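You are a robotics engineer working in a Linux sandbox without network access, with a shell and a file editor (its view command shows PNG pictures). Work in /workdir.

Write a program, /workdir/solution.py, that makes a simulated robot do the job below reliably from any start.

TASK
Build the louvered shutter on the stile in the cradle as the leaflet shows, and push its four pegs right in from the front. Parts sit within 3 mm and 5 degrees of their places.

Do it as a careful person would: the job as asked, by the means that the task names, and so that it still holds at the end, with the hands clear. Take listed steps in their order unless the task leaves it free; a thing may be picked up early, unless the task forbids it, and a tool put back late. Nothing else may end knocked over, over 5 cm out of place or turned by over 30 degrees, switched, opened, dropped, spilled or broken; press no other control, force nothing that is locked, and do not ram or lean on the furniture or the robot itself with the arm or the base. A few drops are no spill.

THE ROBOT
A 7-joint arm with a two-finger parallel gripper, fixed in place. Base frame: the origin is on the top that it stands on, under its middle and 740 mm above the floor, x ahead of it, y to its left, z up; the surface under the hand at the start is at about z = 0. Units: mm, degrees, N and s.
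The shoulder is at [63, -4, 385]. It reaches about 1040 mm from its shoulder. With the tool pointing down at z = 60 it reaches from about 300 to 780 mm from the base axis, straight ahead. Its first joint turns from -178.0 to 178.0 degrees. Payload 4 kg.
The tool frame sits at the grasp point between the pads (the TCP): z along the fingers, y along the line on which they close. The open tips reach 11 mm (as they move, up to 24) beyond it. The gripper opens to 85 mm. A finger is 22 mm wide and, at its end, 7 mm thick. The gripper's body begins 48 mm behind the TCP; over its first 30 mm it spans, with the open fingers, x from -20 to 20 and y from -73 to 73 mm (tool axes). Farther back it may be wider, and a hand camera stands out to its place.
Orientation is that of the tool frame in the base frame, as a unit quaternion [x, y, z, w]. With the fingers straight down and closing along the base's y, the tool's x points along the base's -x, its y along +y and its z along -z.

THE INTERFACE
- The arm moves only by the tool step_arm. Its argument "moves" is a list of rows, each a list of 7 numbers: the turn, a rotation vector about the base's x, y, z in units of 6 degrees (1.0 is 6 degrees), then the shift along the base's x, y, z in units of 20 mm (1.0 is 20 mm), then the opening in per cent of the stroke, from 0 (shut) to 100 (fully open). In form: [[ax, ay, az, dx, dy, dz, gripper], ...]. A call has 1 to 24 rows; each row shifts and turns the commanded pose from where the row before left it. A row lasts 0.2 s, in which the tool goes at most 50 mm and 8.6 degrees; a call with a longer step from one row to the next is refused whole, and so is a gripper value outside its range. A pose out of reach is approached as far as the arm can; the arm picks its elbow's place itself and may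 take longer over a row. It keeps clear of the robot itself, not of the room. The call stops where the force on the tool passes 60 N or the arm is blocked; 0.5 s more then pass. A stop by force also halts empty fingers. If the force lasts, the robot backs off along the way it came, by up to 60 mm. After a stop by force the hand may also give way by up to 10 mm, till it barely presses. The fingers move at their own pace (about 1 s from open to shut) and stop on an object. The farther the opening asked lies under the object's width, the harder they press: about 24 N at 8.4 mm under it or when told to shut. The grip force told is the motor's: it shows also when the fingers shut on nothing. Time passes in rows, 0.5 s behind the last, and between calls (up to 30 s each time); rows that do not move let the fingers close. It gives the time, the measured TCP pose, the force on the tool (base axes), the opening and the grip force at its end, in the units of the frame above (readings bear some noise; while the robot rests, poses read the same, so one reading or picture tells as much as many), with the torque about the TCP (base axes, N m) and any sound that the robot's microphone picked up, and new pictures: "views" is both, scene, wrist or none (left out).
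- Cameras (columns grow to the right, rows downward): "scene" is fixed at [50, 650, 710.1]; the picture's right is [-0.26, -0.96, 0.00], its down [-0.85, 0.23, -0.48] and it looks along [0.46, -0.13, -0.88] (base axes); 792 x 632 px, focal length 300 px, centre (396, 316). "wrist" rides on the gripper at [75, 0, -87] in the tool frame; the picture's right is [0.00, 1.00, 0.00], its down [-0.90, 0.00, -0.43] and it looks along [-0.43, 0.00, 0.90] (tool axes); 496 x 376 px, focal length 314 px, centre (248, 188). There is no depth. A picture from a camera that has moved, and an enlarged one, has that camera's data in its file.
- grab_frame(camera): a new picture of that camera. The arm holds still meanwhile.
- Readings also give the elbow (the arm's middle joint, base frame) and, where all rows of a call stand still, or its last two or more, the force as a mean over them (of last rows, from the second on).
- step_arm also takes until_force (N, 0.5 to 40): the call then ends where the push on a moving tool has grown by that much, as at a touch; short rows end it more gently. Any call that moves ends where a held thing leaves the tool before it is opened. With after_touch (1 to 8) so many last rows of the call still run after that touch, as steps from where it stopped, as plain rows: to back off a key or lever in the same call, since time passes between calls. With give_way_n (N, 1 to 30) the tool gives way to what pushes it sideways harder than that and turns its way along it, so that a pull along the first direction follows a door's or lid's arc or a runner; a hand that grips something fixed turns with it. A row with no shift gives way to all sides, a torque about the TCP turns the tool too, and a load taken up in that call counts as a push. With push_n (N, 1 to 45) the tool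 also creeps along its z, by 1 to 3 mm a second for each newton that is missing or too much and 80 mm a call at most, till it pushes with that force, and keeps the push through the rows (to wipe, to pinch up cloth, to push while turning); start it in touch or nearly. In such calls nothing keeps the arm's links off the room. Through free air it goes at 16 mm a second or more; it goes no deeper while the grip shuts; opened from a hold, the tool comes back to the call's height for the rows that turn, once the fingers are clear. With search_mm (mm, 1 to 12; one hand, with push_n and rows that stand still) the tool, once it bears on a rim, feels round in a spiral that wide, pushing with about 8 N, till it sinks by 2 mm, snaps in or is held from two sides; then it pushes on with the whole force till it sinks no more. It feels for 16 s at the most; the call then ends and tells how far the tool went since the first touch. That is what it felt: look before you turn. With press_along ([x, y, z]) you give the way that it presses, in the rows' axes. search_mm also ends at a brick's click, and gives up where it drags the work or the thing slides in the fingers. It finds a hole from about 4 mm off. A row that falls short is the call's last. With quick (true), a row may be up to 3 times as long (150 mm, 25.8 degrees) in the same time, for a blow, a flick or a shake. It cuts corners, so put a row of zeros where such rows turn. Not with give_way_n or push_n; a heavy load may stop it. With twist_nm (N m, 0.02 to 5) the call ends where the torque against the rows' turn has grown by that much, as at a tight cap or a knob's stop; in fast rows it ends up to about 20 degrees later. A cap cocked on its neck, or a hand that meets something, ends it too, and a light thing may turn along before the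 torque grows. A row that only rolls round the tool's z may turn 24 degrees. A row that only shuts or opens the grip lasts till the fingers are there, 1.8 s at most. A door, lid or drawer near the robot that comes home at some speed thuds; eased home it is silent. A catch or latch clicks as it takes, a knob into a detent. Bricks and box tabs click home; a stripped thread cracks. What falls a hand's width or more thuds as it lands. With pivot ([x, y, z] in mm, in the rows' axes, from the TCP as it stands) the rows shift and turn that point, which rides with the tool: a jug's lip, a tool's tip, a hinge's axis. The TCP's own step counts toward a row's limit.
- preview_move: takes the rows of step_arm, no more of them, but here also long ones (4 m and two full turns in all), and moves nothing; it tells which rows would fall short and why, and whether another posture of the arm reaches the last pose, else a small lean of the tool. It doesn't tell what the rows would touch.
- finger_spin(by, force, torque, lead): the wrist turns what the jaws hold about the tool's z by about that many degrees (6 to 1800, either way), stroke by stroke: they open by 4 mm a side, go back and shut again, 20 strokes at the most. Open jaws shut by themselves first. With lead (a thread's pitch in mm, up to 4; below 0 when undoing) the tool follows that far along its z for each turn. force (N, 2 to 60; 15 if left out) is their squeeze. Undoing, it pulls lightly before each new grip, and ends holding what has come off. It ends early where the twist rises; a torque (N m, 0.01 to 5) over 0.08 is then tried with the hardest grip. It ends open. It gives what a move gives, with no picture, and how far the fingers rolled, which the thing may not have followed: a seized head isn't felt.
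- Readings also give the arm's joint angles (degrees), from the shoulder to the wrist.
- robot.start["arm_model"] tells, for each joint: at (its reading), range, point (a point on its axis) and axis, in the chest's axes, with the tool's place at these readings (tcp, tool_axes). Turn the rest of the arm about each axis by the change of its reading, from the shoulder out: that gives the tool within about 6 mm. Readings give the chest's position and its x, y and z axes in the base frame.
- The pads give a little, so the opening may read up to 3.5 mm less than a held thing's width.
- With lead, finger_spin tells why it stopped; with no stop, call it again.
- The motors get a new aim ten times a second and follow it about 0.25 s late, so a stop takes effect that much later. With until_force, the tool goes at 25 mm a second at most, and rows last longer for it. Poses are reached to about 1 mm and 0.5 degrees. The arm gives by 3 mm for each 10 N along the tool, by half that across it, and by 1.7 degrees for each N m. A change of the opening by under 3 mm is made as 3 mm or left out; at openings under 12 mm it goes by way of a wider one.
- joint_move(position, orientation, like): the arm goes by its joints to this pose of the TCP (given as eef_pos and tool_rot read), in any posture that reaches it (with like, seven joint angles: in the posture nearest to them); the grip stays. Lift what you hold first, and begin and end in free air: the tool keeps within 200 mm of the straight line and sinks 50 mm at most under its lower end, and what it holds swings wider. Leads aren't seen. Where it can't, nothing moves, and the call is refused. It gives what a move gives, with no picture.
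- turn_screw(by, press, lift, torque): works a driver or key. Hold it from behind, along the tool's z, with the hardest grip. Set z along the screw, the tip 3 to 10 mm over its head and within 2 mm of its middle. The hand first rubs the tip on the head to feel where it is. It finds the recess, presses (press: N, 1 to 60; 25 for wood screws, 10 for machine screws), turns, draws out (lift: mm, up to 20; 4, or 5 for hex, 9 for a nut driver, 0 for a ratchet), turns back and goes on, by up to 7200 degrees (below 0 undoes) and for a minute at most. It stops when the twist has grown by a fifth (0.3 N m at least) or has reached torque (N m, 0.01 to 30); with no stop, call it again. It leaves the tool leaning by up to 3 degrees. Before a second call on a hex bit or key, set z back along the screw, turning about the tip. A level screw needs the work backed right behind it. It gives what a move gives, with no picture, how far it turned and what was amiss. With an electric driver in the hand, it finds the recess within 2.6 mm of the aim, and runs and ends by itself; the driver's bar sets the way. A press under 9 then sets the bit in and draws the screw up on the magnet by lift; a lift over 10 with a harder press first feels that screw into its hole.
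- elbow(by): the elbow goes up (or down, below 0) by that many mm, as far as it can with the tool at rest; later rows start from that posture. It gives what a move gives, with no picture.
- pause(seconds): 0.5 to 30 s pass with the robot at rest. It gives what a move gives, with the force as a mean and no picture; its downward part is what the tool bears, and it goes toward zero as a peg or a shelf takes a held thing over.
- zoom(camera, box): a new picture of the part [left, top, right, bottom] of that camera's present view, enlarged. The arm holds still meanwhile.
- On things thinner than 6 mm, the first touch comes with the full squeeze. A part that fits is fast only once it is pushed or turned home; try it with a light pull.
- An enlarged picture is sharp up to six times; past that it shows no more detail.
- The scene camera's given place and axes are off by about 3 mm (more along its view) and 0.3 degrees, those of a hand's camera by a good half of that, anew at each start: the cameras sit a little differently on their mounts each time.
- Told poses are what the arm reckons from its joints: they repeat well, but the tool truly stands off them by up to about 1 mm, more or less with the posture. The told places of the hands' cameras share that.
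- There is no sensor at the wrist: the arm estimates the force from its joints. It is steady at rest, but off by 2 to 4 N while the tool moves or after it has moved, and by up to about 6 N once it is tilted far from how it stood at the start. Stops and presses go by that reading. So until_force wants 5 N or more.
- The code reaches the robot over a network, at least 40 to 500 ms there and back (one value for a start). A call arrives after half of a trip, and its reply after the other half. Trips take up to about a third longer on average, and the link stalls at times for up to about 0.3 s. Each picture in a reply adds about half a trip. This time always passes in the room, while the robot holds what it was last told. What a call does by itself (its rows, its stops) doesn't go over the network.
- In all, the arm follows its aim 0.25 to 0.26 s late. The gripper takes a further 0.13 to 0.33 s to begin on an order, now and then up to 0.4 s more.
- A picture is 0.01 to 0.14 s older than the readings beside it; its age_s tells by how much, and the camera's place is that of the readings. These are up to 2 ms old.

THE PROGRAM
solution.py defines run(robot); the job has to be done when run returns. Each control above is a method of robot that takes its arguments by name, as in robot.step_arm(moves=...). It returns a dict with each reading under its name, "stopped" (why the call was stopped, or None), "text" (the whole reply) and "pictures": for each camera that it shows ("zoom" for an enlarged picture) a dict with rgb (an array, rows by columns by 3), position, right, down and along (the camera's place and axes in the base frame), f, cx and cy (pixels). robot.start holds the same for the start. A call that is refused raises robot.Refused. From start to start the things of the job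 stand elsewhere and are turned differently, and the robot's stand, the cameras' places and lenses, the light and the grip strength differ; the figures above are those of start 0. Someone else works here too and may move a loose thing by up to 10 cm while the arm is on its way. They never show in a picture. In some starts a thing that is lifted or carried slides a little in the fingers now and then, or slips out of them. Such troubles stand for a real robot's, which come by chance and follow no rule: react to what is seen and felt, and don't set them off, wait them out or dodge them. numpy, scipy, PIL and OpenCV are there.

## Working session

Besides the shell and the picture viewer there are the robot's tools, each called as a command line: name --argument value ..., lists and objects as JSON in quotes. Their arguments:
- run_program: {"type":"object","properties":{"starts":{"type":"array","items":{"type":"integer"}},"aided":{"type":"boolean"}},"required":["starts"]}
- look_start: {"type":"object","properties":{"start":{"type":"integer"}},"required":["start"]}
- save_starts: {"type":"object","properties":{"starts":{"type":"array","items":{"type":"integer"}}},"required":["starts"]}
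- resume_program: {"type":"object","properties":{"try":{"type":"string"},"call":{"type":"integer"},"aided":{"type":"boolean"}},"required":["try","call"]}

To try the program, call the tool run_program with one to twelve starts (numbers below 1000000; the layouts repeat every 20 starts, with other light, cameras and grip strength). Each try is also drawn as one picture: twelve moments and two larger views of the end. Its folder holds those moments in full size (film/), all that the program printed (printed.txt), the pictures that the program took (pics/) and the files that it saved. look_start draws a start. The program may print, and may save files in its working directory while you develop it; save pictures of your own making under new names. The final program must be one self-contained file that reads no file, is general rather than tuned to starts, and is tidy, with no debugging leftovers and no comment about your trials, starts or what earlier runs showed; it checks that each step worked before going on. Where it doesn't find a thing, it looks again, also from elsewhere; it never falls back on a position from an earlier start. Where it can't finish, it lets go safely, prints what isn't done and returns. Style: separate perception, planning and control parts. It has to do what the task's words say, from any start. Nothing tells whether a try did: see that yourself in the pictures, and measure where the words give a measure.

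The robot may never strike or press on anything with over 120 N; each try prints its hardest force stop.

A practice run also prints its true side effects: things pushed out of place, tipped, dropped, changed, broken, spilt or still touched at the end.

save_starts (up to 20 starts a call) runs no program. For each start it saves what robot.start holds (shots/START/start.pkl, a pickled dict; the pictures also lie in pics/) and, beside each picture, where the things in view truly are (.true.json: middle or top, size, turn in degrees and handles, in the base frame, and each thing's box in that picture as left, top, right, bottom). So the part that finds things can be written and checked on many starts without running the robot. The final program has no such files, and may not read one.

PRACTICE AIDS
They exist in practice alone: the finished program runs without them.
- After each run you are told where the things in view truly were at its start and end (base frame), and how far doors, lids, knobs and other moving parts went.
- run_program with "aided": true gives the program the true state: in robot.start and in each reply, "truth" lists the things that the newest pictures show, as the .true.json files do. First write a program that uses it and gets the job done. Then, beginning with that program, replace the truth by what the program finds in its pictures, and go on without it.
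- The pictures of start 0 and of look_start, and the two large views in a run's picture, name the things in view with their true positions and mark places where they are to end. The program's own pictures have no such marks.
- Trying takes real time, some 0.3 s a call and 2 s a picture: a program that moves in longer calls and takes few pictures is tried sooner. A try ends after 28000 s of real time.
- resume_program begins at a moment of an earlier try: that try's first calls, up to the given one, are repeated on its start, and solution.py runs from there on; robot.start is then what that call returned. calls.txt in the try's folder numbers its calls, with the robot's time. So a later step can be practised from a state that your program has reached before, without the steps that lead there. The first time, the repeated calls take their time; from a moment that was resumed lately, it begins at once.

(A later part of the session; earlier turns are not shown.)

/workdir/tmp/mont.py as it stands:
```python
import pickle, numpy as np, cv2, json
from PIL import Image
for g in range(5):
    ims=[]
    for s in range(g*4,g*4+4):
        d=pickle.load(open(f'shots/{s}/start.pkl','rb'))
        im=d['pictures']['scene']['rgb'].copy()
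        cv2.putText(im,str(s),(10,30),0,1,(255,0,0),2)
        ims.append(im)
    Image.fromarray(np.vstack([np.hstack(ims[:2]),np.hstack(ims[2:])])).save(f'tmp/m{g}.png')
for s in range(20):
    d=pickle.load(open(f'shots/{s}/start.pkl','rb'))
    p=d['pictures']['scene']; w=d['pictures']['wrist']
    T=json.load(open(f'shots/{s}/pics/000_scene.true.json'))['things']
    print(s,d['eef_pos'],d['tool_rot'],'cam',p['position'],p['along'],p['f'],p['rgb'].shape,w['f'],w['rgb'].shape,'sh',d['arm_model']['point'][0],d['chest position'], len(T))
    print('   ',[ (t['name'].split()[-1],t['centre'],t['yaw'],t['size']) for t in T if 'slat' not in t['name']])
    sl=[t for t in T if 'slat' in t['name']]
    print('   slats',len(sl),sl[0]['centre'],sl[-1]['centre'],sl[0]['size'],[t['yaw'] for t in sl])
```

```bash
cd /workdir && cat src/k_kin.py
```

```text
# =============================================================================
# Planning
# =============================================================================


class Setback(Exception):
    """A step did not work or cannot be planned."""


class Kinematics:
    """The arm as a ball shoulder, an elbow and a ball wrist."""

    SWIVELS = np.arange(-75.0, 76.0, 7.5)
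    LIMIT_MARGIN = np.array([5.0, 5.0, 10.0, 3.0, 10.0, 4.0, 8.0])

    def __init__(self, start):
        model = start["arm_model"]
        points = np.array(model["point"]) + start["chest position"]
        tcp = np.array(model["tcp"]) + start["chest position"]
        self.shoulder = np.array([points[0, 0], points[0, 1], points[1, 2]])
        self.upper_arm = np.linalg.norm(points[3] - points[1])
        self.forearm = np.linalg.norm(points[5] - points[3])
        self.hand = np.linalg.norm(tcp - points[5])
        self.limits = np.array(model["range"])

    def outward(self, point):
        """The level direction from the shoulder to a point."""
        return unit((point - self.shoulder) * [1, 1, 0])

    def forward(self, joints):
        """Elbows, wrists, TCPs and tool axes for rows of joint angles."""
        q = np.atleast_2d(joints) * [1, 1, -1, 1, -1, 1, -1]
        upper = Rotation.from_euler("ZYZ", q[:, :3], degrees=True)
        fore = upper * Rotation.from_euler("Y", q[:, 3:4], degrees=True)
        tool = fore * Rotation.from_euler("ZYZ", q[:, 4:] + [0, 0, 180], degrees=True)
        elbow = self.shoulder + self.upper_arm * upper.apply(EZ)
        wrist = elbow + self.forearm * fore.apply(EZ)
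        return elbow, wrist, wrist + self.hand * tool.apply(EZ), tool.as_matrix()

    def solutions(self, pose):
        """Joint angles that reach the pose, limits aside: for each swivel of the elbow, two wrists."""
        reach = pose.p - self.hand * pose.z - self.shoulder
        span = np.linalg.norm(reach)
        bend = (span ** 2 - self.upper_arm ** 2 - self.forearm ** 2) / (2 * self.upper_arm * self.forearm)
        if not -1 < bend < 1 or np.hypot(*reach[:2]) < 100:
            return np.empty((0, 7))
        line = reach / span
        rise = unit(EZ - line * line[2])
        out = np.outer(cos(self.SWIVELS), rise) + np.outer(sin(self.SWIVELS), np.cross(line, rise))
        along = (self.upper_arm ** 2 - self.forearm ** 2 + span ** 2) / (2 * span)
        elbow = along * line + np.sqrt(self.upper_arm ** 2 - along ** 2) * out
        upper, fore = unit(elbow), unit(reach - elbow)
        hinge = unit(np.cross(upper, fore))
        shoulder_axes = np.stack([np.cross(hinge, upper), hinge, upper], axis=2)
        fore_axes = np.stack([np.cross(hinge, fore), hinge, fore], axis=2)
        wrist_axes = fore_axes.transpose(0, 2, 1) @ pose.R @ np.diag([-1.0, -1.0, 1.0])
        shoulder = min(self._ball_angles(shoulder_axes), key=lambda q: np.abs(q[:, 2]).min())
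        elbow_angle = np.full((len(upper), 1), np.degrees(np.arccos(bend)))
        joints = np.vstack([np.hstack([shoulder, elbow_angle, wrist]) for wrist in self._ball_angles(wrist_axes)])
        return (joints * [1, 1, -1, 1, -1, 1, -1] + 180) % 360 - 180

    def posture(self, pose, near=None):
        """The easiest joint angles that reach the pose well inside the limits, and their cost.

        With `near`, the way from those angles counts as well. Out of reach gives (None, inf).
        """
        joints = self.solutions(pose)
        if not len(joints) or joints[0, 3] < 14:
            return None, np.inf
        room = np.minimum(joints - self.limits[:, 0], self.limits[:, 1] - joints) - self.LIMIT_MARGIN
        cost = (np.abs(np.tile(self.SWIVELS, 2)) / 25 + np.abs(joints[:, 4]) / 150 + np.abs(joints[:, 6]) / 360
                + 1.5 * ramp(joints[:, 5], 25, 0) + ramp(joints[:, 3], 40, 14) ** 2
                + (ramp(room, 12, 0) ** 2).sum(axis=1))
        if near is not None:
            cost += np.abs(joints - near)[:, 3:].sum(axis=1) / 400
        cost[room.min(axis=1) < 0] = np.inf
        best = cost.argmin()
        return (joints[best] if np.isfinite(cost[best]) else None), cost[best]

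    def nearest(self, pose, near):
        """The joint angles for the pose that are nearest to those given, or None."""
        joints = self.solutions(pose)
        if not len(joints):
            return None
        gap = np.abs(joints - near) @ [0.2, 1, 0.2, 1, 1, 1, 1] + np.abs(np.tile(self.SWIVELS, 2))
        gap[np.minimum(joints - self.limits[:, 0], self.limits[:, 1] - joints).min(axis=1) < 2] = np.inf
        return joints[gap.argmin()] if np.isfinite(gap.min()) else None

    def sweep(self, first, last):
        """Tool poses and joint angles along an even turn of all joints, about 40 mm or 8 degrees apart."""
        travel = np.abs(last - first) @ [2.0, 2.0, 1.0, 1.5, 0.8, 0.8, 0.8]
        joints = np.linspace(first, last, 2 + int(max(np.abs(last - first).max() / 8, travel / 14)))[1:]
        _, _, places, axes = self.forward(joints)
        return [(Pose(*place), q) for *place, q in zip(places, axes, joints)]

    @staticmethod
    def _ball_angles(axes):
        """Both sets of z-y-z angles for each of these rotation matrices."""
        first = np.arctan2(axes[:, 1, 2], axes[:, 0, 2])
        second = np.arccos(np.clip(axes[:, 2, 2], -1, 1))
        third = np.arctan2(axes[:, 2, 1], -axes[:, 2, 0])
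        angles = np.degrees(np.column_stack([first, second, third]))
        flipped = (angles * [1, -1, 1] + [360, 180, 360]) % 360 - 180
        return angles, flipped


def straight(start, end, step=40.0, spin=7.5):
    """Poses along a straight line, at most `step` mm and `spin` degrees apart."""
    count = max(np.linalg.norm(end.p - start.p) / step, np.linalg.norm(rotvec_of(end.R @ start.R.T)) / spin)
    count = max(1, int(np.ceil(count)))
    return [start.toward(end, (i + 1) / count) for i in range(count)]


def leaning(out, lean):
    """Tool axes that point `lean` degrees from straight down toward `out`, the camera on that side."""
    z_axis, x_axis = sin(lean) * out - cos(lean) * EZ, cos(lean) * out + sin(lean) * EZ
    return np.column_stack([x_axis, np.cross(z_axis, x_axis), z_axis])


def laden_skin(opening, held):
    """Points on the hand and on the part that it holds, if any, in the tool frame."""
    points = hand_skin(round(opening))
    return points if held is None else np.vstack([points, held.pose(held.kind.skin)])


class World:
    """What is known to stand where: fixtures by name, loose parts, and parts that are built in."""

    def __init__(self):
        self.fixtures = {"table": Solid.box((-2000, 2000), (-2000, 2000), (-500, 0))}
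        self.loose, self.built = [], []
        self.stile = None
        self.table_outline = None

    def solid(self, *without):
        parts = [part.solid for part in self.loose + self.built if part not in without]
        return sum(parts + list(self.fixtures.values()), Solid())

    def all_of(self, kind):
        return [part for part in self.loose if part.kind is kind]

    def mark_table(self):
        """Takes the area between the things that stand on the table as safe to lay parts on."""
        things = sum([part.solid for part in self.loose], self.fixtures["cradle"] + STAND)
        self.table_outline = ConvexHull(things.corners().reshape(-1, 3)[:, :2]).equations

    def overhang(self, points):
        """How far each point lies outside that area; below zero if inside."""
        return (points[:, :2] @ self.table_outline[:, :2].T + self.table_outline[:, 2]).max(axis=1)


class Planner:
    """Checks poses against the world, and finds viewpoints."""

    LINK_RADIUS = 50.0

    def __init__(self, kinematics, world):
        self.kinematics, self.world = kinematics, world

    def hand_clearance(self, pose, opening, obstacles, held=None):
        """The least distance of the hand, and of a part held in it, from the obstacles."""
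        return (obstacles + STAND).near(pose.p, 260).distance(pose(laden_skin(opening, held))).min()

    def link_clearance(self, joints, obstacles):
        elbow, wrist, tcp, _ = (values[0] for values in self.kinematics.forward(joints))
        links = (self.kinematics.shoulder, elbow), (elbow, wrist), (wrist, (wrist + tcp) / 2)
        points = np.vstack([np.linspace(start, end, 9) for start, end in links])
        return obstacles.distance(points).min() - self.LINK_RADIUS

    def cost(self, pose, opening, obstacles, margin, near=None, held=None):
        """How awkward the pose is for the arm; infinite if out of reach or too near something."""
        joints, cost = self.kinematics.posture(pose, near)
        if joints is None or self.link_clearance(joints, obstacles) < 15:
            return np.inf
        return cost if self.hand_clearance(pose, opening, obstacles, held) >= margin else np.inf

    def viewpoints(self, points, distance, joints, opening, yaws=(0, 30, -30, 60, -60, 90, -90)):
        """Poses from which the hand camera sees these points from about that far, best first."""
        target, obstacles = points.mean(axis=0), self.world.solid(*self.world.loose)
        sight = np.array([-sin(20), 0, cos(20)])
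        choices = []
        for yaw, lean in itertools.product(yaws, (20, 5, -10, 35, 50)):
            axes = leaning(turn(yaw * EZ) @ self.kinematics.outward(target), lean)
            pose = Pose(target - axes @ (CAMERA_PLACE + distance * sight), axes)
            hidden = (obstacles.grown(-1) + STAND).hides(pose(CAMERA_PLACE), points).mean()
            cost = self.cost(pose, opening, self.world.solid(), 20, joints)
            choices.append((cost + abs(lean - 20) / 25 + 4 * hidden, pose))
        return [pose for cost, pose in sorted(choices, key=lambda choice: choice[0]) if np.isfinite(cost)]


class Trip:
    """The way of the hand to a goal: straight up, across by its joints, and straight down.

    A held part is kept low, over the table and away from the shutter, in case it slips.
    """

    MARGIN = 22.0
    LOOSE_LAYER = Solid.box((-2000, 2000), (-2000, 2000), (-500, 36))  # Where a moved part may lie unseen.
    LEVELS = (0, 64, 85, 115, 150, 195, 245, 300, 360, 430)
    LANE_ENDS, LANE_Y = 290.0, -135.0

    def __init__(self, planner, start, joints, goal, opening, held):
        self.planner, self.kinematics, self.world = planner, planner.kinematics, planner.world
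        self.opening, self.held, self.skin = opening, held, laden_skin(opening, held)
        self.start, self.first = start, joints
        self.goal, self.last = goal, self.kinematics.posture(goal, joints)[0]
        if self.last is None:
            raise Setback("a pose is out of reach")
        self.obstacles = self.world.solid() + self.LOOSE_LAYER
        self.rooms = [planner.hand_clearance(pose, opening, self.obstacles, held) - 2 for pose in (start, goal)]

    def stations(self):
        """Poses with their joint angles, from the top of the rise to the top of the descent."""
        routes = [next(filter(None, (self._route(lane, level) for level in self.LEVELS)), None)
                  for lane in self._lanes()]
        if not any(routes):
            raise Setback("no clear route")
        return min(filter(None, routes), key=lambda route: route[0])[1]

    def _lanes(self):
        """Lists of places for the held part to pass: none, and some in front of the cradle."""
        if self.held is None:
            return [[]]
        stile = self.world.stile
        xs = [np.clip(stile.local(pose(self.held.pose.p))[0], -self.LANE_ENDS, self.LANE_ENDS)
              for pose in (self.start, self.goal)]
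        entry, way_out = (stile([x, self.LANE_Y, 0]) for x in xs)
        return [[], [entry], [way_out], [entry, way_out]]

    def _raised(self, pose, joints, level):
        """The pose lifted until all is above a level, and drawn in or out as the arm needs, with its joints."""
        lift = level - pose(self.skin)[:, 2].min()
        if lift < 1:
            return pose, joints
        for shift in (0, -40, 40, -80, 80, -130):
            raised = pose.shifted(lift * EZ + shift * self.kinematics.outward(pose.p))
            if self.kinematics.posture(raised)[0] is not None:
                return raised, self.kinematics.nearest(raised, joints)
        return None, None

    def _between(self, up, over, lane):
        """Stations between two others, near enough to each other for the hand to keep to its line."""
        change = over[1] - up[1]
        count = (np.abs(change) / [70, 60, 90, 70, 90, 80, 400 if self.held is None else 110]).max()
        if self.held is None:
            shares = np.linspace(0, 1, int(count) + 2)[1:-1]
            _, _, places, axes = self.kinematics.forward(up[1] + np.append(shares, 0)[:, None] * change)
            return [(Pose(*place), up[1] + share * change) for *place, share in zip(places, axes, shares)]
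        corners = np.array([up[0](self.held.pose.p), *lane, over[0](self.held.pose.p)]) * [1, 1, 0]
        marks = np.append(0, np.cumsum(np.linalg.norm(np.diff(corners, axis=0), axis=1) + 1))
        count, marks = max(count, marks[-1] / 330), marks / marks[-1]
        shares = np.concatenate([np.linspace(*pair, int(count * (pair[1] - pair[0])) + 2)[1:]
                                 for pair in zip(marks, marks[1:])])[:-1]
        stations = []
        for share in shares:
            _, _, (place,), (axes,) = self.kinematics.forward(up[1] + share * change)
            pose = Pose(place, axes)
            spot = np.array([np.interp(share, marks, values) for values in corners.T])
            level = np.interp(share, (0, 1), [end(self.skin)[:, 2].min() for end, _ in (up, over)])
            pose = pose.shifted((spot - pose(self.held.pose.p)) * [1, 1, 0] + (level - pose(self.skin)[:, 2].min()) * EZ)
            stations.append((pose, self.kinematics.nearest(pose, up[1] + share * change)))
        return stations

    def _clear(self, pose, joints, needed):
        return (self.planner.link_clearance(joints, self.obstacles) >= min(needed, 10)
                and self.planner.hand_clearance(pose, self.opening, self.obstacles, self.held) >= needed)

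    def _margin(self, pose):
        return min(self.MARGIN, *(room + 0.15 * np.linalg.norm(pose.p - end.p)
                                  for end, room in zip((self.start, self.goal), self.rooms)))

    def _route(self, lane, level):
        """The risk and the stations of the route by a lane at a level, or None if it isn't clear."""
        up, over = self._raised(self.start, self.first, level), self._raised(self.goal, self.last, level)
        if up[1] is None or over[1] is None:
            return None
        stations = [up, *self._between(up, over, lane), over]
        if any(joints is None for _, joints in stations):
            return None
        across = [step for (_, first), (_, last) in zip(stations, stations[1:])
                  for step in self.kinematics.sweep(first, last)][:-1]
        rise, descent = straight(self.start, up[0]), straight(self.goal, over[0])
        if (all(self._clear(pose, joints, self._margin(pose)) for pose, joints in across[::-1])
                and all(self._clear(pose, joints, min(6, room))
                        for leg, (_, joints), room in zip((rise, descent), (up, over), self.rooms) for pose in leg)):
            return self._risk(rise + [pose for pose, _ in across] + descent) + 3 * len(stations), stations
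        return None

    def _risk(self, poses):
        """How badly the held part might land, summed over the poses."""
        if self.held is None:
            return 0.0
        middles = np.array([pose(self.held.pose.p) for pose in poses])
        x, y, _ = self.world.stile.local(middles).T
        over_shutter = ramp(np.abs(x), 290, 215) * ramp(y, -120, -50)
        return np.sum(middles[:, 2] / 150 + 2 * over_shutter + 8 * ramp(self.world.overhang(middles), -25, 50))
```

```bash
cd /workdir && cat src/l_grips.py src/m_arm.py src/n_look.py
```

```text
class Grip:
    """A way to hold a part, as the tool's pose in the part's frame.

    The fingers close across the part, `along` its x, with their tips a `gap` above its underside.
    The tool leans from straight down toward that x, and the camera is on that side unless
    `flipped`. A `skew` turns all this about the vertical, and the part follows as the fingers
    close. They come in wider than the part by the `slack`.
    """

    def __init__(self, kind, along, lean, gap, flipped=False, skew=0.0, slack=14.0, cost=0.0):
        self.width, self.cost = kind.width, cost
        self.opening = self.width / cos(skew) + 22 * abs(sin(skew)) + slack
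        axes = leaning(EX, lean) * ([-1, -1, 1] if flipped else 1)
        pads = np.array([along, 0, gap - kind.half[2] + 11 * (cos(lean) + abs(sin(lean)))])
        self.closed = Pose(pads - (tip_reach(self.width) - 11) * axes[:, 2], axes)
        self.pose = self.closed.turned(skew * EZ, pads)


BOTH = (False, True)
RELEASE_SLACK = 5.0
COMB_OFFSET = UPPER_STILE.half[1] + SLAT.half[1] * sin(SLOT_ANGLE) + SLAT.half[2] * cos(SLOT_ANGLE)


def lengthwise_peg_grip(aside, lean, flipped):
    """A peg taken between the back of its head and its tip."""
    grip = Grip(Kind("peg", 4, centred(8, 23, 8), Outline(), None), aside, lean, 2.0, flipped, slack=12,
                cost=0.8 + abs(lean) / 40 + abs(aside) / 10)
    grip.pose = grip.closed = Pose(15 * EX, turn(90 * EZ)) @ grip.pose
    return grip


# Grips by which a part is only carried to a better place.
CARRYING_GRIPS = {
    RAIL: [Grip(RAIL, along, lean, 4.0, skew=skew, cost=abs(skew) / 10 + abs(along) / 80 + abs(lean) / 60)
           for along, lean in ((0, 0), (0, -25), (0, 25), (-20, 45), (-45, 62)) for skew in (0, 14, -14, 28, -28)],
    SLAT: [Grip(SLAT, along, lean, gap, flipped, slack=8, cost=(gap + 5) / 8 + abs(along) / 200 + abs(lean) / 20)
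           for along in (-33, -43, -53, -63) for lean in (0, 20, -20) for gap in (-5, 1.3) for flipped in BOTH],
    PEG: [Grip(PEG, along, lean, 2.0, flipped, slack=12, cost=abs(lean) / 40 + abs(along) / 10)
          for along in (0, 6, 11, -6) for lean in (0, 15, -15, 30, -30) for flipped in BOTH]
    + [lengthwise_peg_grip(aside, lean, flipped)
       for aside in (0, 5, -5) for lean in (0, 15, -15, 30, -30) for flipped in BOTH],
    UPPER_STILE: [Grip(UPPER_STILE, 0, lean, 8.0, skew=skew, cost=abs(skew) / 10)
                  for lean in (0, 28, -28, 45) for skew in (0, 20, -20)],
}

# Grips by which a part can be put in its seat, with the camera looking at its leading end.
RAIL_GRIPS = [Grip(RAIL, along, lean, 4.0, cost=abs(lean - 55) / 40)
              for along, lean in ((-35, 55), (-10, 45), (-35, 65), (5, 35))]
SLAT_GRIPS = [Grip(SLAT, along, 65, gap, slack=12, cost=cost)
              for along, gap, cost in ((-53, -6.6, 0), (-69, -6.6, 1.5), (-69, -9.6, 1.6), (-70, -12.6, 1.7))]
STILE_GRIPS = [Grip(UPPER_STILE, 0, lean, 12.0, cost=abs(lean) / 40) for lean in (0, 15, -15, 28, -28)]
PEG_GRIPS = [Grip(PEG, -2, lean, 2.0, True, slack=12, cost=lean / 60) for lean in (10, 20, 30)]


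def standing(stile, x, height, facing):
    """The pose of a part that stands on the stile, x down, with its upper face toward a bearing."""
    return stile @ Pose([x, 0, height], axes_from(heading(facing), heading(facing + 90)))


def rail_seats(stile, mortise):
    return [standing(stile, MORTISE_X[mortise], 18 + RAIL.half[0], facing) for facing in (-90, 90)]


def slat_seat(stile, slot):
    return standing(stile, SLOT_X[slot], 18 - SLOT_DEPTH + SLAT.half[0], SLOT_ANGLE - 90)


def stile_seats(stile):
    seat = stile.shifted((36 + 2 * RAIL.half[0]) * EZ)
    return [seat, seat.reversed()]


def peg_seat(stile, mortise, upper):
    """A peg's pose when it is right in, in the lower stile or in the upper one at this pose."""
    height = (PEG_HOLE_DEPTH - 18) * (1 if upper else -1)
    return stile @ Pose([MORTISE_X[mortise], -15 - PEG.half[0], height], turn(90 * EZ))


class Pick:
    """A part, the stance of it that a grip refers to, and that grip.

    At `hover` the hand waits and looks, above anything that may lie on the table.
    """

    def __init__(self, part, stance, grip, cost):
        self.part, self.stance, self.grip, self.cost = part, stance, grip, cost
        self.tool = stance @ grip.pose
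        lowest = self.tool(hand_skin(round(grip.opening)))[:, 2].min()
        self.hover = self.tool.shifted(max(35.0, 52.0 - lowest) * EZ)


class Handling:
    """Chooses parts, grips, and places to lay a part down so as to grip it anew."""

    LEAST_ROOM = 0.7

    def __init__(self, planner):
        self.planner, self.world, self.kinematics = planner, planner.world, planner.kinematics

    def pick(self, part, stance, grip, obstacles):
        """The pick with its cost, which is infinite if it can't be made."""
        pick = Pick(part, stance, grip, np.inf)
        joints, cost = self.kinematics.posture(pick.tool)
        if joints is None or self.planner.link_clearance(joints, obstacles) < 15:
            return pick
        room = min(self.planner.hand_clearance(pick.tool, gap, obstacles) for gap in (grip.opening, grip.width))
        if room > self.LEAST_ROOM:
            pick.cost = (max(cost, self.planner.cost(pick.hover, grip.opening, obstacles, 5.0))
                         + grip.cost + 1 / room)
        return pick

    def picks(self, parts, grips, without=()):
        """All ways to take one of these parts by one of these grips, easiest first."""
        picks = []
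        for part in parts:
            obstacles = self.world.solid(part, *without)
            picks += [self.pick(part, stance, grip, obstacles) for stance in part.stances() for grip in grips]
        return sorted((pick for pick in picks if np.isfinite(pick.cost)), key=lambda pick: pick.cost)

    def seat_cost(self, grip_pose, opening, seat, lead_in):
        """How awkward it is to bring a held part to its seat from a step away."""
        obstacles = self.world.solid()
        return max(self.planner.cost(seat.shifted(shift) @ grip_pose, opening, obstacles, 2.0)
                   for shift in (0 * lead_in, lead_in))

    def usable(self, grips, seats, lead_in):
        """Those grips by which a part can be put in one of its seats, easiest first."""
        costs = [grip.cost + min(self.seat_cost(grip.pose, grip.opening, seat, lead_in) for seat in seats)
                 for grip in grips]
        return [grips[i] for i in np.argsort(costs) if costs[i] < min(costs) + 1.5]

    def slat_release(self, stile, slot, grip_pose):
        """Where to let go of a slat, as deep and upright as the rails and its neighbours allow, and the cost."""
        seat = slat_seat(stile, slot)
        firm, yielding = (sum([part.solid for part in self.world.built if (part.kind is SLAT) == soft], Solid())
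                          for soft in BOTH)
        choices = []
        for short, tilt in ((0, 0), (3, 0), (3, 1.5), (3, -1.5), (5, 2.5), (5, -2.5)):
            pose = seat.shifted(short * EZ).turned(tilt * seat.z, seat((SLAT.half[0] - 9) * EX))
            room, give = (self.planner.hand_clearance(pose @ grip_pose, SLAT.width + RELEASE_SLACK, solid)
                          for solid in (firm, yielding))
            choices.append((0.3 * (short + abs(tilt)) + 1.5 * max(0, 3 - room) + 0.5 * max(0, 2 - give), pose))
        return min(choices, key=lambda choice: choice[0])

    def slat_grip(self, slot):
        return min(SLAT_GRIPS, key=lambda grip: grip.cost + self.slat_release(self.world.stile, slot, grip.pose)[0])

    def rests(self, part):
        """Poses in which the part could be laid down: slats across the upper stile, others on the table."""
        if part.kind is SLAT and self.world.all_of(UPPER_STILE):
            stage = self.world.all_of(UPPER_STILE)[0].pose
            return [stage @ Pose([x, 0, UPPER_STILE.half[2] + SLAT.half[2]], turn(angle * EZ))
                    for x in (0, 50, -50, 100, -100, 150, -150) for angle in (90, -90)]
        obstacles = self.world.solid(part) + STAND.grown(40)
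        spots = np.array([self.kinematics.shoulder * [1, 1, 0] + reach * heading(angle)
                          for reach in range(330, 721, 30) for angle in range(-90, 130, 4)])
        spots = spots[obstacles.distance(spots + 15 * EZ) > 14.9]
        footprint = np.unique(part.kind.solid.grown(4).skin(12.0) * [1, 1, 0], axis=0)
        rests = []
        for spot in sorted(spots, key=lambda spot: np.linalg.norm(spot - part.pose.p)):
            nearby = obstacles.near(spot, 250)
            for angle in range(0, 360, 30):
                rest = Pose(spot, turn((bearing(self.kinematics.outward(spot)) + angle) * EZ))
                if (self.world.overhang(rest(footprint)).max() < 0
                        and nearby.distance(rest(footprint) + 8 * EZ).min() > 7.9):
                    rests.append(rest.shifted(part.kind.half[2] * EZ))
        return rests[:400:1 + len(rests[:400]) // 100]

    def best_rest(self, part, firsts, grips):
        """Of the first picks, the best to lay the part where one of the grips can take it, and that place."""
        obstacles = self.world.solid(part)
        onward = [min((self.pick(part, rest, grip, obstacles) for grip in grips), key=lambda pick: pick.cost)
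                  for rest in self.rests(part)]
        onward = sorted((pick for pick in onward if np.isfinite(pick.cost)), key=lambda pick: pick.cost)[:8]
        choices = [(first.cost + second.cost + self.pick(part, rest, first.grip, obstacles).cost / 2, first, rest)
                   for first in firsts for second in onward for rest in Part(part.kind, second.stance).stances()]
        cost, first, rest = min(choices, key=lambda choice: choice[0], default=(np.inf, None, None))
        return (first, rest) if np.isfinite(cost) else None

    def transfer(self, parts, grips):
        """A pick and a place to lay the part from which it can be taken by one of the grips."""
        picks = self.picks(parts, CARRYING_GRIPS[parts[0].kind])
        for part in dict.fromkeys(pick.part for pick in picks):
            plan = self.best_rest(part, [pick for pick in picks if pick.part is part][:6], grips)
            if plan:
                return plan
        raise Setback(f"no way to take a {parts[0].kind.name}")


# =============================================================================
# Control
# =============================================================================


class Arm:
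    """The robot, with a record of the pose and the opening last asked of it and of what it holds."""

    STROKE = 85.0

    def __init__(self, robot, planner):
        self.robot, self.planner = robot, planner
        self.reading = robot.start
        self.aim = self.pose
        self.opening = self.STROKE
        self.mount = Pose()
        self.held, self.grip, self.held_width = None, None, 0.0
        self.first_view = View(robot.start["pictures"]["wrist"])
        self.camera = self.pose.inverse() @ self.first_view.told

    @property
    def pose(self):
        return Pose(self.reading["eef_pos"], Rotation.from_quat(self.reading["tool_rot"]).as_matrix())

    @property
    def joints(self):
        return np.array(self.reading["joint angles"], float)

    @property
    def force(self):
        return np.array(self.reading["ft_force"], float)

    @property
    def width(self):
        return self.reading["width"]

    def _row(self, start, end):
        row = [*rotvec_of(end.R @ start.R.T) / 6, *(end.p - start.p) / 20, 100 * self.opening / self.STROKE]
        return [float(value) for value in row]

    def _aim_after(self, stop, poses):
        """Where the robot's commanded pose is after a call through these poses."""
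        if not stop:
            return poses[-1]
        row = re.search(r"row (\d+).*row's line", stop)
        if row is None:
            return self.pose
        start, end = poses[int(row[1]) - 1], poses[int(row[1])]
        line = end.p - start.p
        return start.toward(end, (self.pose.p - start.p) @ line / max(line @ line, 1e-6))

    def _note(self, reading, poses):
        """Takes in the reply to a move through the poses. False if the robot stopped on the way."""
        self.reading = reading
        self.aim = self._aim_after(reading["stopped"], poses)
        if self.held is not None and (self.width < self.held_width - 6 or "left the tool" in (reading["stopped"] or "")):
            name, self.held = self.held.kind.name, None
            raise Setback(f"the {name} slipped out of the fingers")
        return not reading["stopped"]

    def follow(self, poses, **options):
        """One row to each pose in turn. False if the robot stopped on the way."""
        for first in range(0, len(poses), 24):
            batch = [self.aim, *poses[first:first + 24]]
            rows = [self._row(*pair) for pair in zip(batch, batch[1:])]
            if not self._note(self.robot.step_arm(moves=rows, **options), batch):
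                return False
        return True

    def move(self, *poses, step=30.0, spin=7.5, **options):
        """Along straight lines through the poses. False if the robot stopped on the way."""
        stops = [self.aim, *poses]
        return self.follow([pose for pair in zip(stops, stops[1:]) for pose in straight(*pair, step, spin)], **options)

    def steered(self, goal):
        """The pose to ask for in order to reach the goal, given how the arm now lags behind its aim."""
        pose = self.pose
        return Pose(goal.p + self.aim.p - pose.p, self.aim.R @ pose.R.T @ goal.R)

    def _swing(self, pose, joints):
        """By an even turn of all joints to a pose. False if the robot stopped on the way."""
        try:
            reading = self.robot.joint_move(position=pose.p.tolist(), like=joints.tolist(),
                                            orientation=Rotation.from_matrix(pose.R).as_quat().tolist())
        except self.robot.Refused:
            return self.move(*(step for step, _ in self.planner.kinematics.sweep(self.joints, joints)[:-1]), pose)
        return self._note(reading, [self.aim, pose])

    def travel(self, goal, opening=None):
        """To the goal by a clear route, the fingers going to the opening meanwhile."""
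        start, regrip = self.aim, opening is not None and abs(opening - self.opening) > 1
        gap = max(self.width, opening) if regrip else self.width
        (top, _), *stations = Trip(self.planner, start, self.joints, goal, gap, self.held).stations()
        self.opening = opening if regrip else self.opening
        arrived = (top is start or self.move(top, step=45)) and all(self._swing(*station) for station in stations)
        if arrived and (self.aim is not goal or (regrip and top is start)):
            arrived = self.move(goal, step=45)
        if not arrived or np.linalg.norm(self.pose.p - goal.p) > 5:
            raise Setback("the arm fell short of its goal")

    def feel(self, goal, step=5.0, force=10.0):
        """Slowly in a straight line until something is in the way. Returns how far the tool fell short."""
        way, end = unit(goal.p - self.aim.p), goal.p + self.pose.p - self.aim.p
        for _ in range(4):
            start = self.pose
            if self.move(goal, step=step, until_force=force) or (self.pose.p - start.p) @ way < 0.7:
                break
        return (end - self.pose.p) @ way

    def set_opening(self, opening):
        self.opening = opening
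        self.follow([self.aim])
        return self.width

    def release(self, slack):
        """Opens the fingers a little, and returns the part that they held, at its present pose."""
        part, self.held = self.carried, None
        self.set_opening(max(self.held_width, part.kind.width) + slack)
        return part

    @property
    def carried(self):
        """The held part in the base frame."""
        return Part(self.held.kind, self.pose @ self.held.pose)

    def holding_at(self, pose):
        """The tool's pose when the held part is at this one."""
        return pose @ self.held.pose.inverse()

    def view(self, points=None):
        """A picture from the hand camera, enlarged round the points if there are any."""
        if points is None:
            picture = self.robot.grab_frame(camera="wrist")["pictures"]["wrist"]
        else:
            box = self.first_view.box_round(points, self.pose @ self.camera @ self.mount)
            picture = self.robot.zoom(camera="wrist", box=box)["pictures"]["zoom"]
        return View(picture, self.mount, hand_solid(self.width).at(self.pose))


class Lookout:
    """Takes the hand camera about and keeps the world up to date."""

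    OVERVIEW = ((-380, -90), (400, -30), (200, 150), (0, -100))
    SECOND_OVERVIEW = ((-200, 120), (-200, -170), (250, -150), (420, 120), (0, 150))
    UNKNOWN = Solid.box((-2000, 2000), (-2000, 2000), (0, 300))

    def __init__(self, arm):
        self.arm, self.planner, self.world = arm, arm.planner, arm.planner.world
        self.table = None

    def look_at(self, points, distance, enlarged=False, **options):
        """A list with a view of the points, or an empty one if the arm can't get to see them."""
        arm, points = self.arm, np.atleast_2d(points)
        for pose in self.planner.viewpoints(points, distance, arm.joints, arm.STROKE, **options)[:3]:
            try:
                arm.travel(pose, arm.STROKE if arm.held is None else None)
            except Setback:
                continue
            view = arm.view(points if enlarged else None)
            if arm.held is not None:
                view.clear *= view.free_of(arm.carried.solid.grown(3))
            return [view]
        return []

    def overview(self, places):
        """Views from high up of places on the table, given in the lower stile's frame."""
        return [view for x, y in places for view in self.look_at(self.world.stile([x, y, -36]), 560)]

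    def view_ends(self, part):
        """Close views of a long part's two ends."""
        return [view for end in (-1, 1) for view in self.look_at(part.pose(end * part.kind.half[0] * EX), 240)]

    def find_cradle(self):
        """Looks round until the lower stile is seen, and returns that view."""
        foot = self.planner.kinematics.shoulder * [1, 1, 0]
        for angle in (30, -10, 70, -50, 110):
            centre = foot + 350 * heading(angle)
            for view in self.look_at(centre, 560):
                self.world.stile = find_lower_stile(view, centre, foot)
                if self.world.stile is not None:
                    return view
        raise Setback("the cradle is not to be seen")

    def first_survey(self):
        """Finds the cradle and the leaflet, calibrates the camera on the lower stile, and finds the parts."""
        arm, world = self.arm, self.world
        world.fixtures["leaflet"] = self.UNKNOWN
        views = [self.find_cradle(), *self.overview(self.OVERVIEW)]
        self.table = np.median([table_colour(view) for view in views], axis=0)
        leaflet = find_leaflet(views, self.table, world.stile)
        if leaflet is None:
            views += self.overview(self.SECOND_OVERVIEW)
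            leaflet = find_leaflet(views, self.table, world.stile)
        world.fixtures["leaflet"] = Solid() if leaflet is None else LEAFLET.at(leaflet)
        close = [view for yaw in (0, -80, 80)
                 for view in self.look_at(world.stile(18 * EZ), 300, yaws=(yaw, yaw - 15, yaw + 15))]
        arm.mount, world.stile = calibrate(views + close, world.stile)
        world.fixtures["cradle"] = CRADLE.at(world.stile)
        world.built = [Part(LOWER_STILE, world.stile)]
        for view in views:
            view.remount(arm.mount)
        self.survey(views)
        world.mark_table()

    def survey(self, views=None):
        """Finds all loose parts anew, from further places too if some are missing."""
        world = self.world
        views = views or self.overview(self.OVERVIEW)
        if not self._find_loose(views):
            self._find_loose(views + self.overview(self.SECOND_OVERVIEW))

    def _find_loose(self, views):
        """True if no part is missing."""
        world = self.world
        hidden = sum([part.solid for part in world.built[1:]], STAND + world.fixtures["leaflet"])
        taken = [part.kind for part in world.built + [self.arm.held] if part is not None]
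        wanted = {kind: kind.count - taken.count(kind) for kind in (UPPER_STILE, RAIL, SLAT, PEG)}
        world.loose = []
        for kind, count in wanted.items():
            if count:
                world.loose += find_parts(views, kind, count, self.table, world.stile(-30 * EY), world.solid(), hidden)
        return len(world.loose) == sum(wanted.values())
```

```bash
cd /workdir && cat dev/hook.py dev/lean.py tmp/t_comb.py dev/build.sh dev/env.py dev/ck.py dev/dbg.py dev/mont.py
```

```text
# ---- development hooks: logging, checkpoints
import traceback
KINDS={k.name:k for k in (UPPER_STILE,RAIL,SLAT,PEG,LOWER_STILE)}
class Proxy:
    def __init__(s,r,n=0): s.r=r; s.start=r.start; s.n=n; s.t=r.start['time']; s.last=None; s.Refused=r.Refused
    def __getattr__(s,name):
        f=getattr(s.r,name)
        def g(**k):
            s.n+=1
            try: out=f(**k)
            except s.r.Refused as e: log('REFUSED',name,str(e)[:200]); raise
            if name=='joint_move' and (VERB or np.abs(np.array(out['joint angles'])-k['like']).max()>12): log('jm',np.round(k['like']),np.round(out['joint angles']))
            pass; s.t=out.get('time',s.t) or s.t; s.last=out
            if name=='elbow': log('ELBOW',k,out['joint angles'],out['eef_pos'])
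            if name in('grab_frame','zoom'): s.lastpic=s.n
            if out.get('stopped'): log('STOP',out['stopped'][:150],'F',out.get('ft_force'))
            for line in out.get('text','').split('\n'):
                if 'sound' in line.lower() or 'heard' in line.lower(): log('SOUND',line[:200])
            return out
        return g
PX=None; B=None; LOGF=None
def log(*a):
    global LOGF
    if LOGF is None: LOGF=open('log.txt','w')
    print('[%d %.0f]'%(PX.n,PX.t),*a,file=LOGF,flush=True)
def wrap(cls,name,after):
    f=getattr(cls,name) if cls else globals()[name]
    def g(*a,**k):
        r=f(*a,**k); after(r,*a,**k); return r
    setattr(cls,name,g) if cls else globals().__setitem__(name,g)
def logfit(tag):
    def after(fit,views,*a,**k):
        if len(views)>3 and tag=='lying': return
        guess={'lying':lambda:a[1],'held':lambda:a[1]@a[0].pose,'built':lambda:a[0].pose}[tag]()
        kind=a[0] if tag=='lying' else a[0].kind
        log('fit',tag,kind.name,pp(fit.pose,guess),'sup %.2f n %d'%(fit.support,fit.count))
        try: Image.fromarray(fit_image(fit)).save('f%03d_%s_%s.jpg'%(PX.n,tag,kind.name.split()[0]),quality=88)
        except Exception as e: log('draw',e)
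    return after
if 'NOHOOK' not in globals():
    wrap(None,'fit_lying',logfit('lying')); wrap(None,'fit_held',logfit('held')); wrap(None,'fit_placed',logfit('built'))
    wrap(Arm,'feel',lambda r,s,goal,*a,**k: log('feel',round(r,1),'err',(s.pose.p-goal.p).round(1),'F',s.force,'T',s.reading['wrist_torque']))
    wrap(Arm,'travel',lambda r,s,goal,*a,**k: log('travel',goal.p.round(),'err',(s.pose.p-goal.p).round(1),'q',s.joints.round().astype(int)) if np.linalg.norm(s.pose.p-goal.p)>1.5 or VERB else None)
    wrap(Arm,'set_opening',lambda r,s,o: log('opening',round(o,1),'->',r,'grip',s.reading['grip_force']))
VERB=False
def P2(p): return None if p is None else (p.p,p.R)
def dump(b,name):
    w,a=b.world,b.arm
    parts=lambda L:[(p.kind.name,P2(p.pose)) for p in L]
    d=dict(n=PX.n,fix={k:(v.centres,v.halves,v.axes) for k,v in w.fixtures.items()},loose=parts(w.loose),built=parts(w.built),stile=P2(w.stile),outline=w.table_outline,
      aim=P2(a.aim),opening=a.opening,mount=P2(a.mount),held=parts([a.held]) if a.held else None,hw=a.held_width,grip=a.grip and (P2(a.grip.pose),P2(a.grip.closed),a.grip.width,a.grip.opening),table=b.lookout.table,
      start={k:v for k,v in START.items() if k!='pictures'}|{'pictures':{'wrist':START['pictures']['wrist']}})
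    pickle.dump(d,open('ck_%s.pkl'%name.replace(' ',''),'wb'))
def restore(robot,path):
    global START
    d=pickle.load(open(path,'rb')); now=robot.start; START=robot.start=d['start']; robot.n=d['n']
    b=Builder(robot); w,a=b.world,b.arm; parts=lambda L:[Part(KINDS[n],Pose(*p)) for n,p in L]
    w.fixtures={k:Solid(*v) for k,v in d['fix'].items()}; w.loose=parts(d['loose']); w.built=parts(d['built']); w.stile=Pose(*d['stile']); w.table_outline=d['outline']
    a.aim=Pose(*d['aim']); a.opening=d['opening']; a.mount=Pose(*d['mount']); a.held=parts(d['held'])[0] if d['held'] else None; a.held_width=d['hw']; b.lookout.table=d['table']
    a.reading=now if 'eef_pos' in now and 'joint angles' in now else robot.pause(seconds=0.5)
    return b
RESUME=None; UNTIL=None; AFTER=None
_print=print
def print(*a,**k):
    _print(*a,**k)
    if 'file' not in k and PX is not None: log('PRINT',*a)
def run(robot):
    global PX,B,START
    PX=robot=Proxy(robot); START=robot.start
    B=builder=restore(robot,RESUME[0]) if RESUME else Builder(robot)
    steps=builder.steps(); names=[n for n,_ in steps]
    try:
        for name,step in steps[names.index(RESUME[1]) if RESUME else 0:names.index(UNTIL) if UNTIL else None]:
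            log('=====',name)
            if builder.world.stile is not None: dump(builder,name)
            if not builder.attempt(name,step): print('FAILED at',name); break
        else:
            dump(builder,'end')
            if AFTER: AFTER(builder)
    except Exception: print(traceback.format_exc())
    print('calls',PX.n,'time',PX.t)
def top_outline():
    o=Outline()
    for sy in (-1,1):
        o+=Outline.edge(np.array([-72.,16*sy,-3]),np.array([-72.,16*sy,3]),unit([-1,sy,0]),-EX,EX)
        o+=Outline.edge(np.array([-72.,-16,3*sy]),np.array([-72.,16,3*sy]),unit([-1,0,sy]),-EX,EX)
    return o
SLAT_TOP=Kind('slat',10,Solid.box((-71,-60),(-15,15),(-2,2)),top_outline(),None)
def leans(views,stile,obstacles=Solid()):
    out=[]
    for i in range(10):
        seat=slat_seat(stile,i); best=None
        for n in (-8,-5,-2.5,0,2.5,5,8):
            f=Fit(views,SLAT_TOP,seat.shifted(n*seat.z),(0,3,2,0.5,0,0),(2.5,1.0,0.6),obstacles,lighter=True)
            if best is None or f.count>best.count: best=f
        d=seat.local(best.pose.p); out.append((d[2],d[1],best.support,best.count))
    return np.array(out)
def peek(b,seat,tag):
    arm,stile=b.arm,b.world.stile; V=[]; back=arm.aim
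    for u in (-70,70):
        tool=arm.holding_at(seat.shifted(70*EZ+(52 if stile.local(arm.aim.p)[1]>0 else -52)*stile.y)); cam=tool@arm.camera
        seen=cam.p+cam.z*(189-cam.p[2])/cam.z[2]
        arm.move(tool.shifted((u-stile.local(seen)[0])*stile.x),step=45); V.append(arm.view()); show(V[-1],'peek_%s_%d'%(tag,u))
    L=leans(V,stile,arm.carried.solid*1 if False else Solid()); log('LEAN',tag,'n',L[:,0].round(1),'w',L[:,1].round(1),'cnt',L[:,3].astype(int))
    arm.move(back,step=45)
_comb=Builder.comb; CN=[0]
def comb(s,seat,side):
    if not CN[0]: peek(s,seat,'0')
    _comb(s,seat,side); CN[0]+=1; peek(s,seat,str(CN[0]))
Builder.comb=comb
Builder.attempt=lambda s,name,step: (step(),True)[1]
#!/bin/bash
# usage: build.sh final | build.sh 'python lines'
cd /workdir
if [ "$1" = final ]; then cat src/*.py > solution.py; else (cat src/*.py dev/dbg.py dev/hook.py; echo "$1"; shift; for f in "$@"; do cat $f; done) > solution.py; fi
python3 -c "exec(compile(open('/workdir/solution.py').read(),'solution.py','exec'))"
import glob,sys,time
for f in sorted(glob.glob('/workdir/src/*.py'))+['/workdir/dev/dbg.py']: exec(compile(open(f).read(),f,'exec'))
import json
def truth(s):
    out={}
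    for f in sorted(glob.glob(f'/workdir/shots/{s}/pics/*.true.json')):
        T=json.load(open(f))
        for t in (T if isinstance(T,list) else T['things']): out[(t['name'],tuple(t['centre']))]=t
    return list(out.values())
def start(s): return pickle.load(open(f'/workdir/shots/{s}/start.pkl','rb'))
def load_pic(path):
    d=json.load(open(path[:-4]+'.json')); d={k:(np.array(v) if isinstance(v,list) else v) for k,v in d.items()}
    d['rgb']=np.array(Image.open(path).convert('RGB')); return d
CAM=Pose([75,0,-87],np.column_stack([EY,[-cos(25.5),0,-sin(25.5)],[-sin(25.5),0,cos(25.5)]]))
def wview(path,opening=85,mount=Pose()):
    d=load_pic(path); told=View(d).told
    return View(d,mount,hand_solid(opening).at(told@CAM.inverse()))
def survey(s):
    d=sorted(glob.glob(f'/workdir/runs/01[345]_start{s}'))[-1]
    mp,mR,sp,sR,T=pickle.load(open(d+'/log.pkl','rb')); m=Pose(mp,mR)
    return [wview(f,mount=m) for f in sorted(glob.glob(d+'/pics/*wrist.png'))[1:]],Pose(sp,sR),T+[t for t in truth(s) if 'slat' in t['name']]
KINDS={k.name:k for k in (UPPER_STILE,RAIL,SLAT,PEG,LOWER_STILE)}
def layout(s):
    d=pickle.load(open('/workdir/tmp/layouts.pkl','rb'))[s]
    return Pose(*d['st']),Pose(*d['lf']),[Part(KINDS[n],Pose(p,R)) for n,p,R in d['parts']]
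exec(open('/workdir/dev/env.py').read())
def load_ck(path):
    d=pickle.load(open(path,'rb')); w=World(); parts=lambda L:[Part(KINDS[n],Pose(*p)) for n,p in L]
    w.fixtures={k:Solid(*v) for k,v in d['fix'].items()}; w.loose=parts(d['loose']); w.built=parts(d['built']); w.stile=Pose(*d['stile']); w.table_outline=d['outline']
    pl=Planner(Kinematics(d['start']),w)
    return d,w,pl,Handling(pl)
import pickle, os, time
from PIL import Image
np.set_printoptions(precision=2, suppress=True, linewidth=170)
def fit_image(fit, scale=1):
    ims=[]
    for m,c in zip(fit.matches, getattr(fit,'close',[None]*19)):
        im=cv2.resize(m.view.rgb.astype(np.uint8),None,fx=scale,fy=scale,interpolation=cv2.INTER_CUBIC)
        if len(m.found):
            px=m.view.project(fit.pose(m.outline.points))
            for i,(p,f) in enumerate(zip(px,m.found)):
                ok=c is None or c[i]
                cv2.circle(im,tuple(np.round((f*scale-0.5)*16).astype(int)),16,(0,255,0) if ok else (255,0,0),-1,cv2.LINE_AA,4)
                if not ok: cv2.circle(im,tuple(np.round((p*scale-0.5)*16).astype(int)),12,(0,0,255),-1,cv2.LINE_AA,4)
        ims.append(im)
    return np.hstack(ims)
def draw_fit(fit, name, scale=1): Image.fromarray(fit_image(fit,scale)).save(name+'.png')
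def show(v,name): Image.fromarray(v.rgb.astype(np.uint8)).save(name+'.png')
def pp(P,ref=None):
    R=P.R if ref is None else ref.R.T@P.R
    p=P.p if ref is None else ref.local(P.p)
    return f'{np.round(p,2)} rv {np.round(rotvec_of(R),2)}'
import sys, numpy as np
from PIL import Image, ImageDraw
# usage: mont.py out ncols scale files...
out=sys.argv[1]; nc=int(sys.argv[2]); sc=float(sys.argv[3]); fs=sys.argv[4:]
ims=[Image.open(f).convert('RGB') for f in fs]
ims=[i.resize((int(i.width*sc),int(i.height*sc)),Image.LANCZOS) for i in ims]
w=max(i.width for i in ims); h=max(i.height for i in ims)
M=Image.new('RGB',(w*nc,h*((len(ims)+nc-1)//nc)))
for k,(i,f) in enumerate(zip(ims,fs)):
    ImageDraw.Draw(i).text((3,3),f.split('/')[-1],fill=(255,0,0))
    M.paste(i,((k%nc)*w,(k//nc)*h))
M.save(out)
```

```bash
cd /workdir/runs/019_start0 && python3 ../../dev/mont.py /workdir/tmp/m.png 2 1.5 peek_0_-70.png peek_0_70.png peek_1_-70.png peek_1_70.png peek_2_-70.png peek_2_70.png
```

```text
(no output)
```

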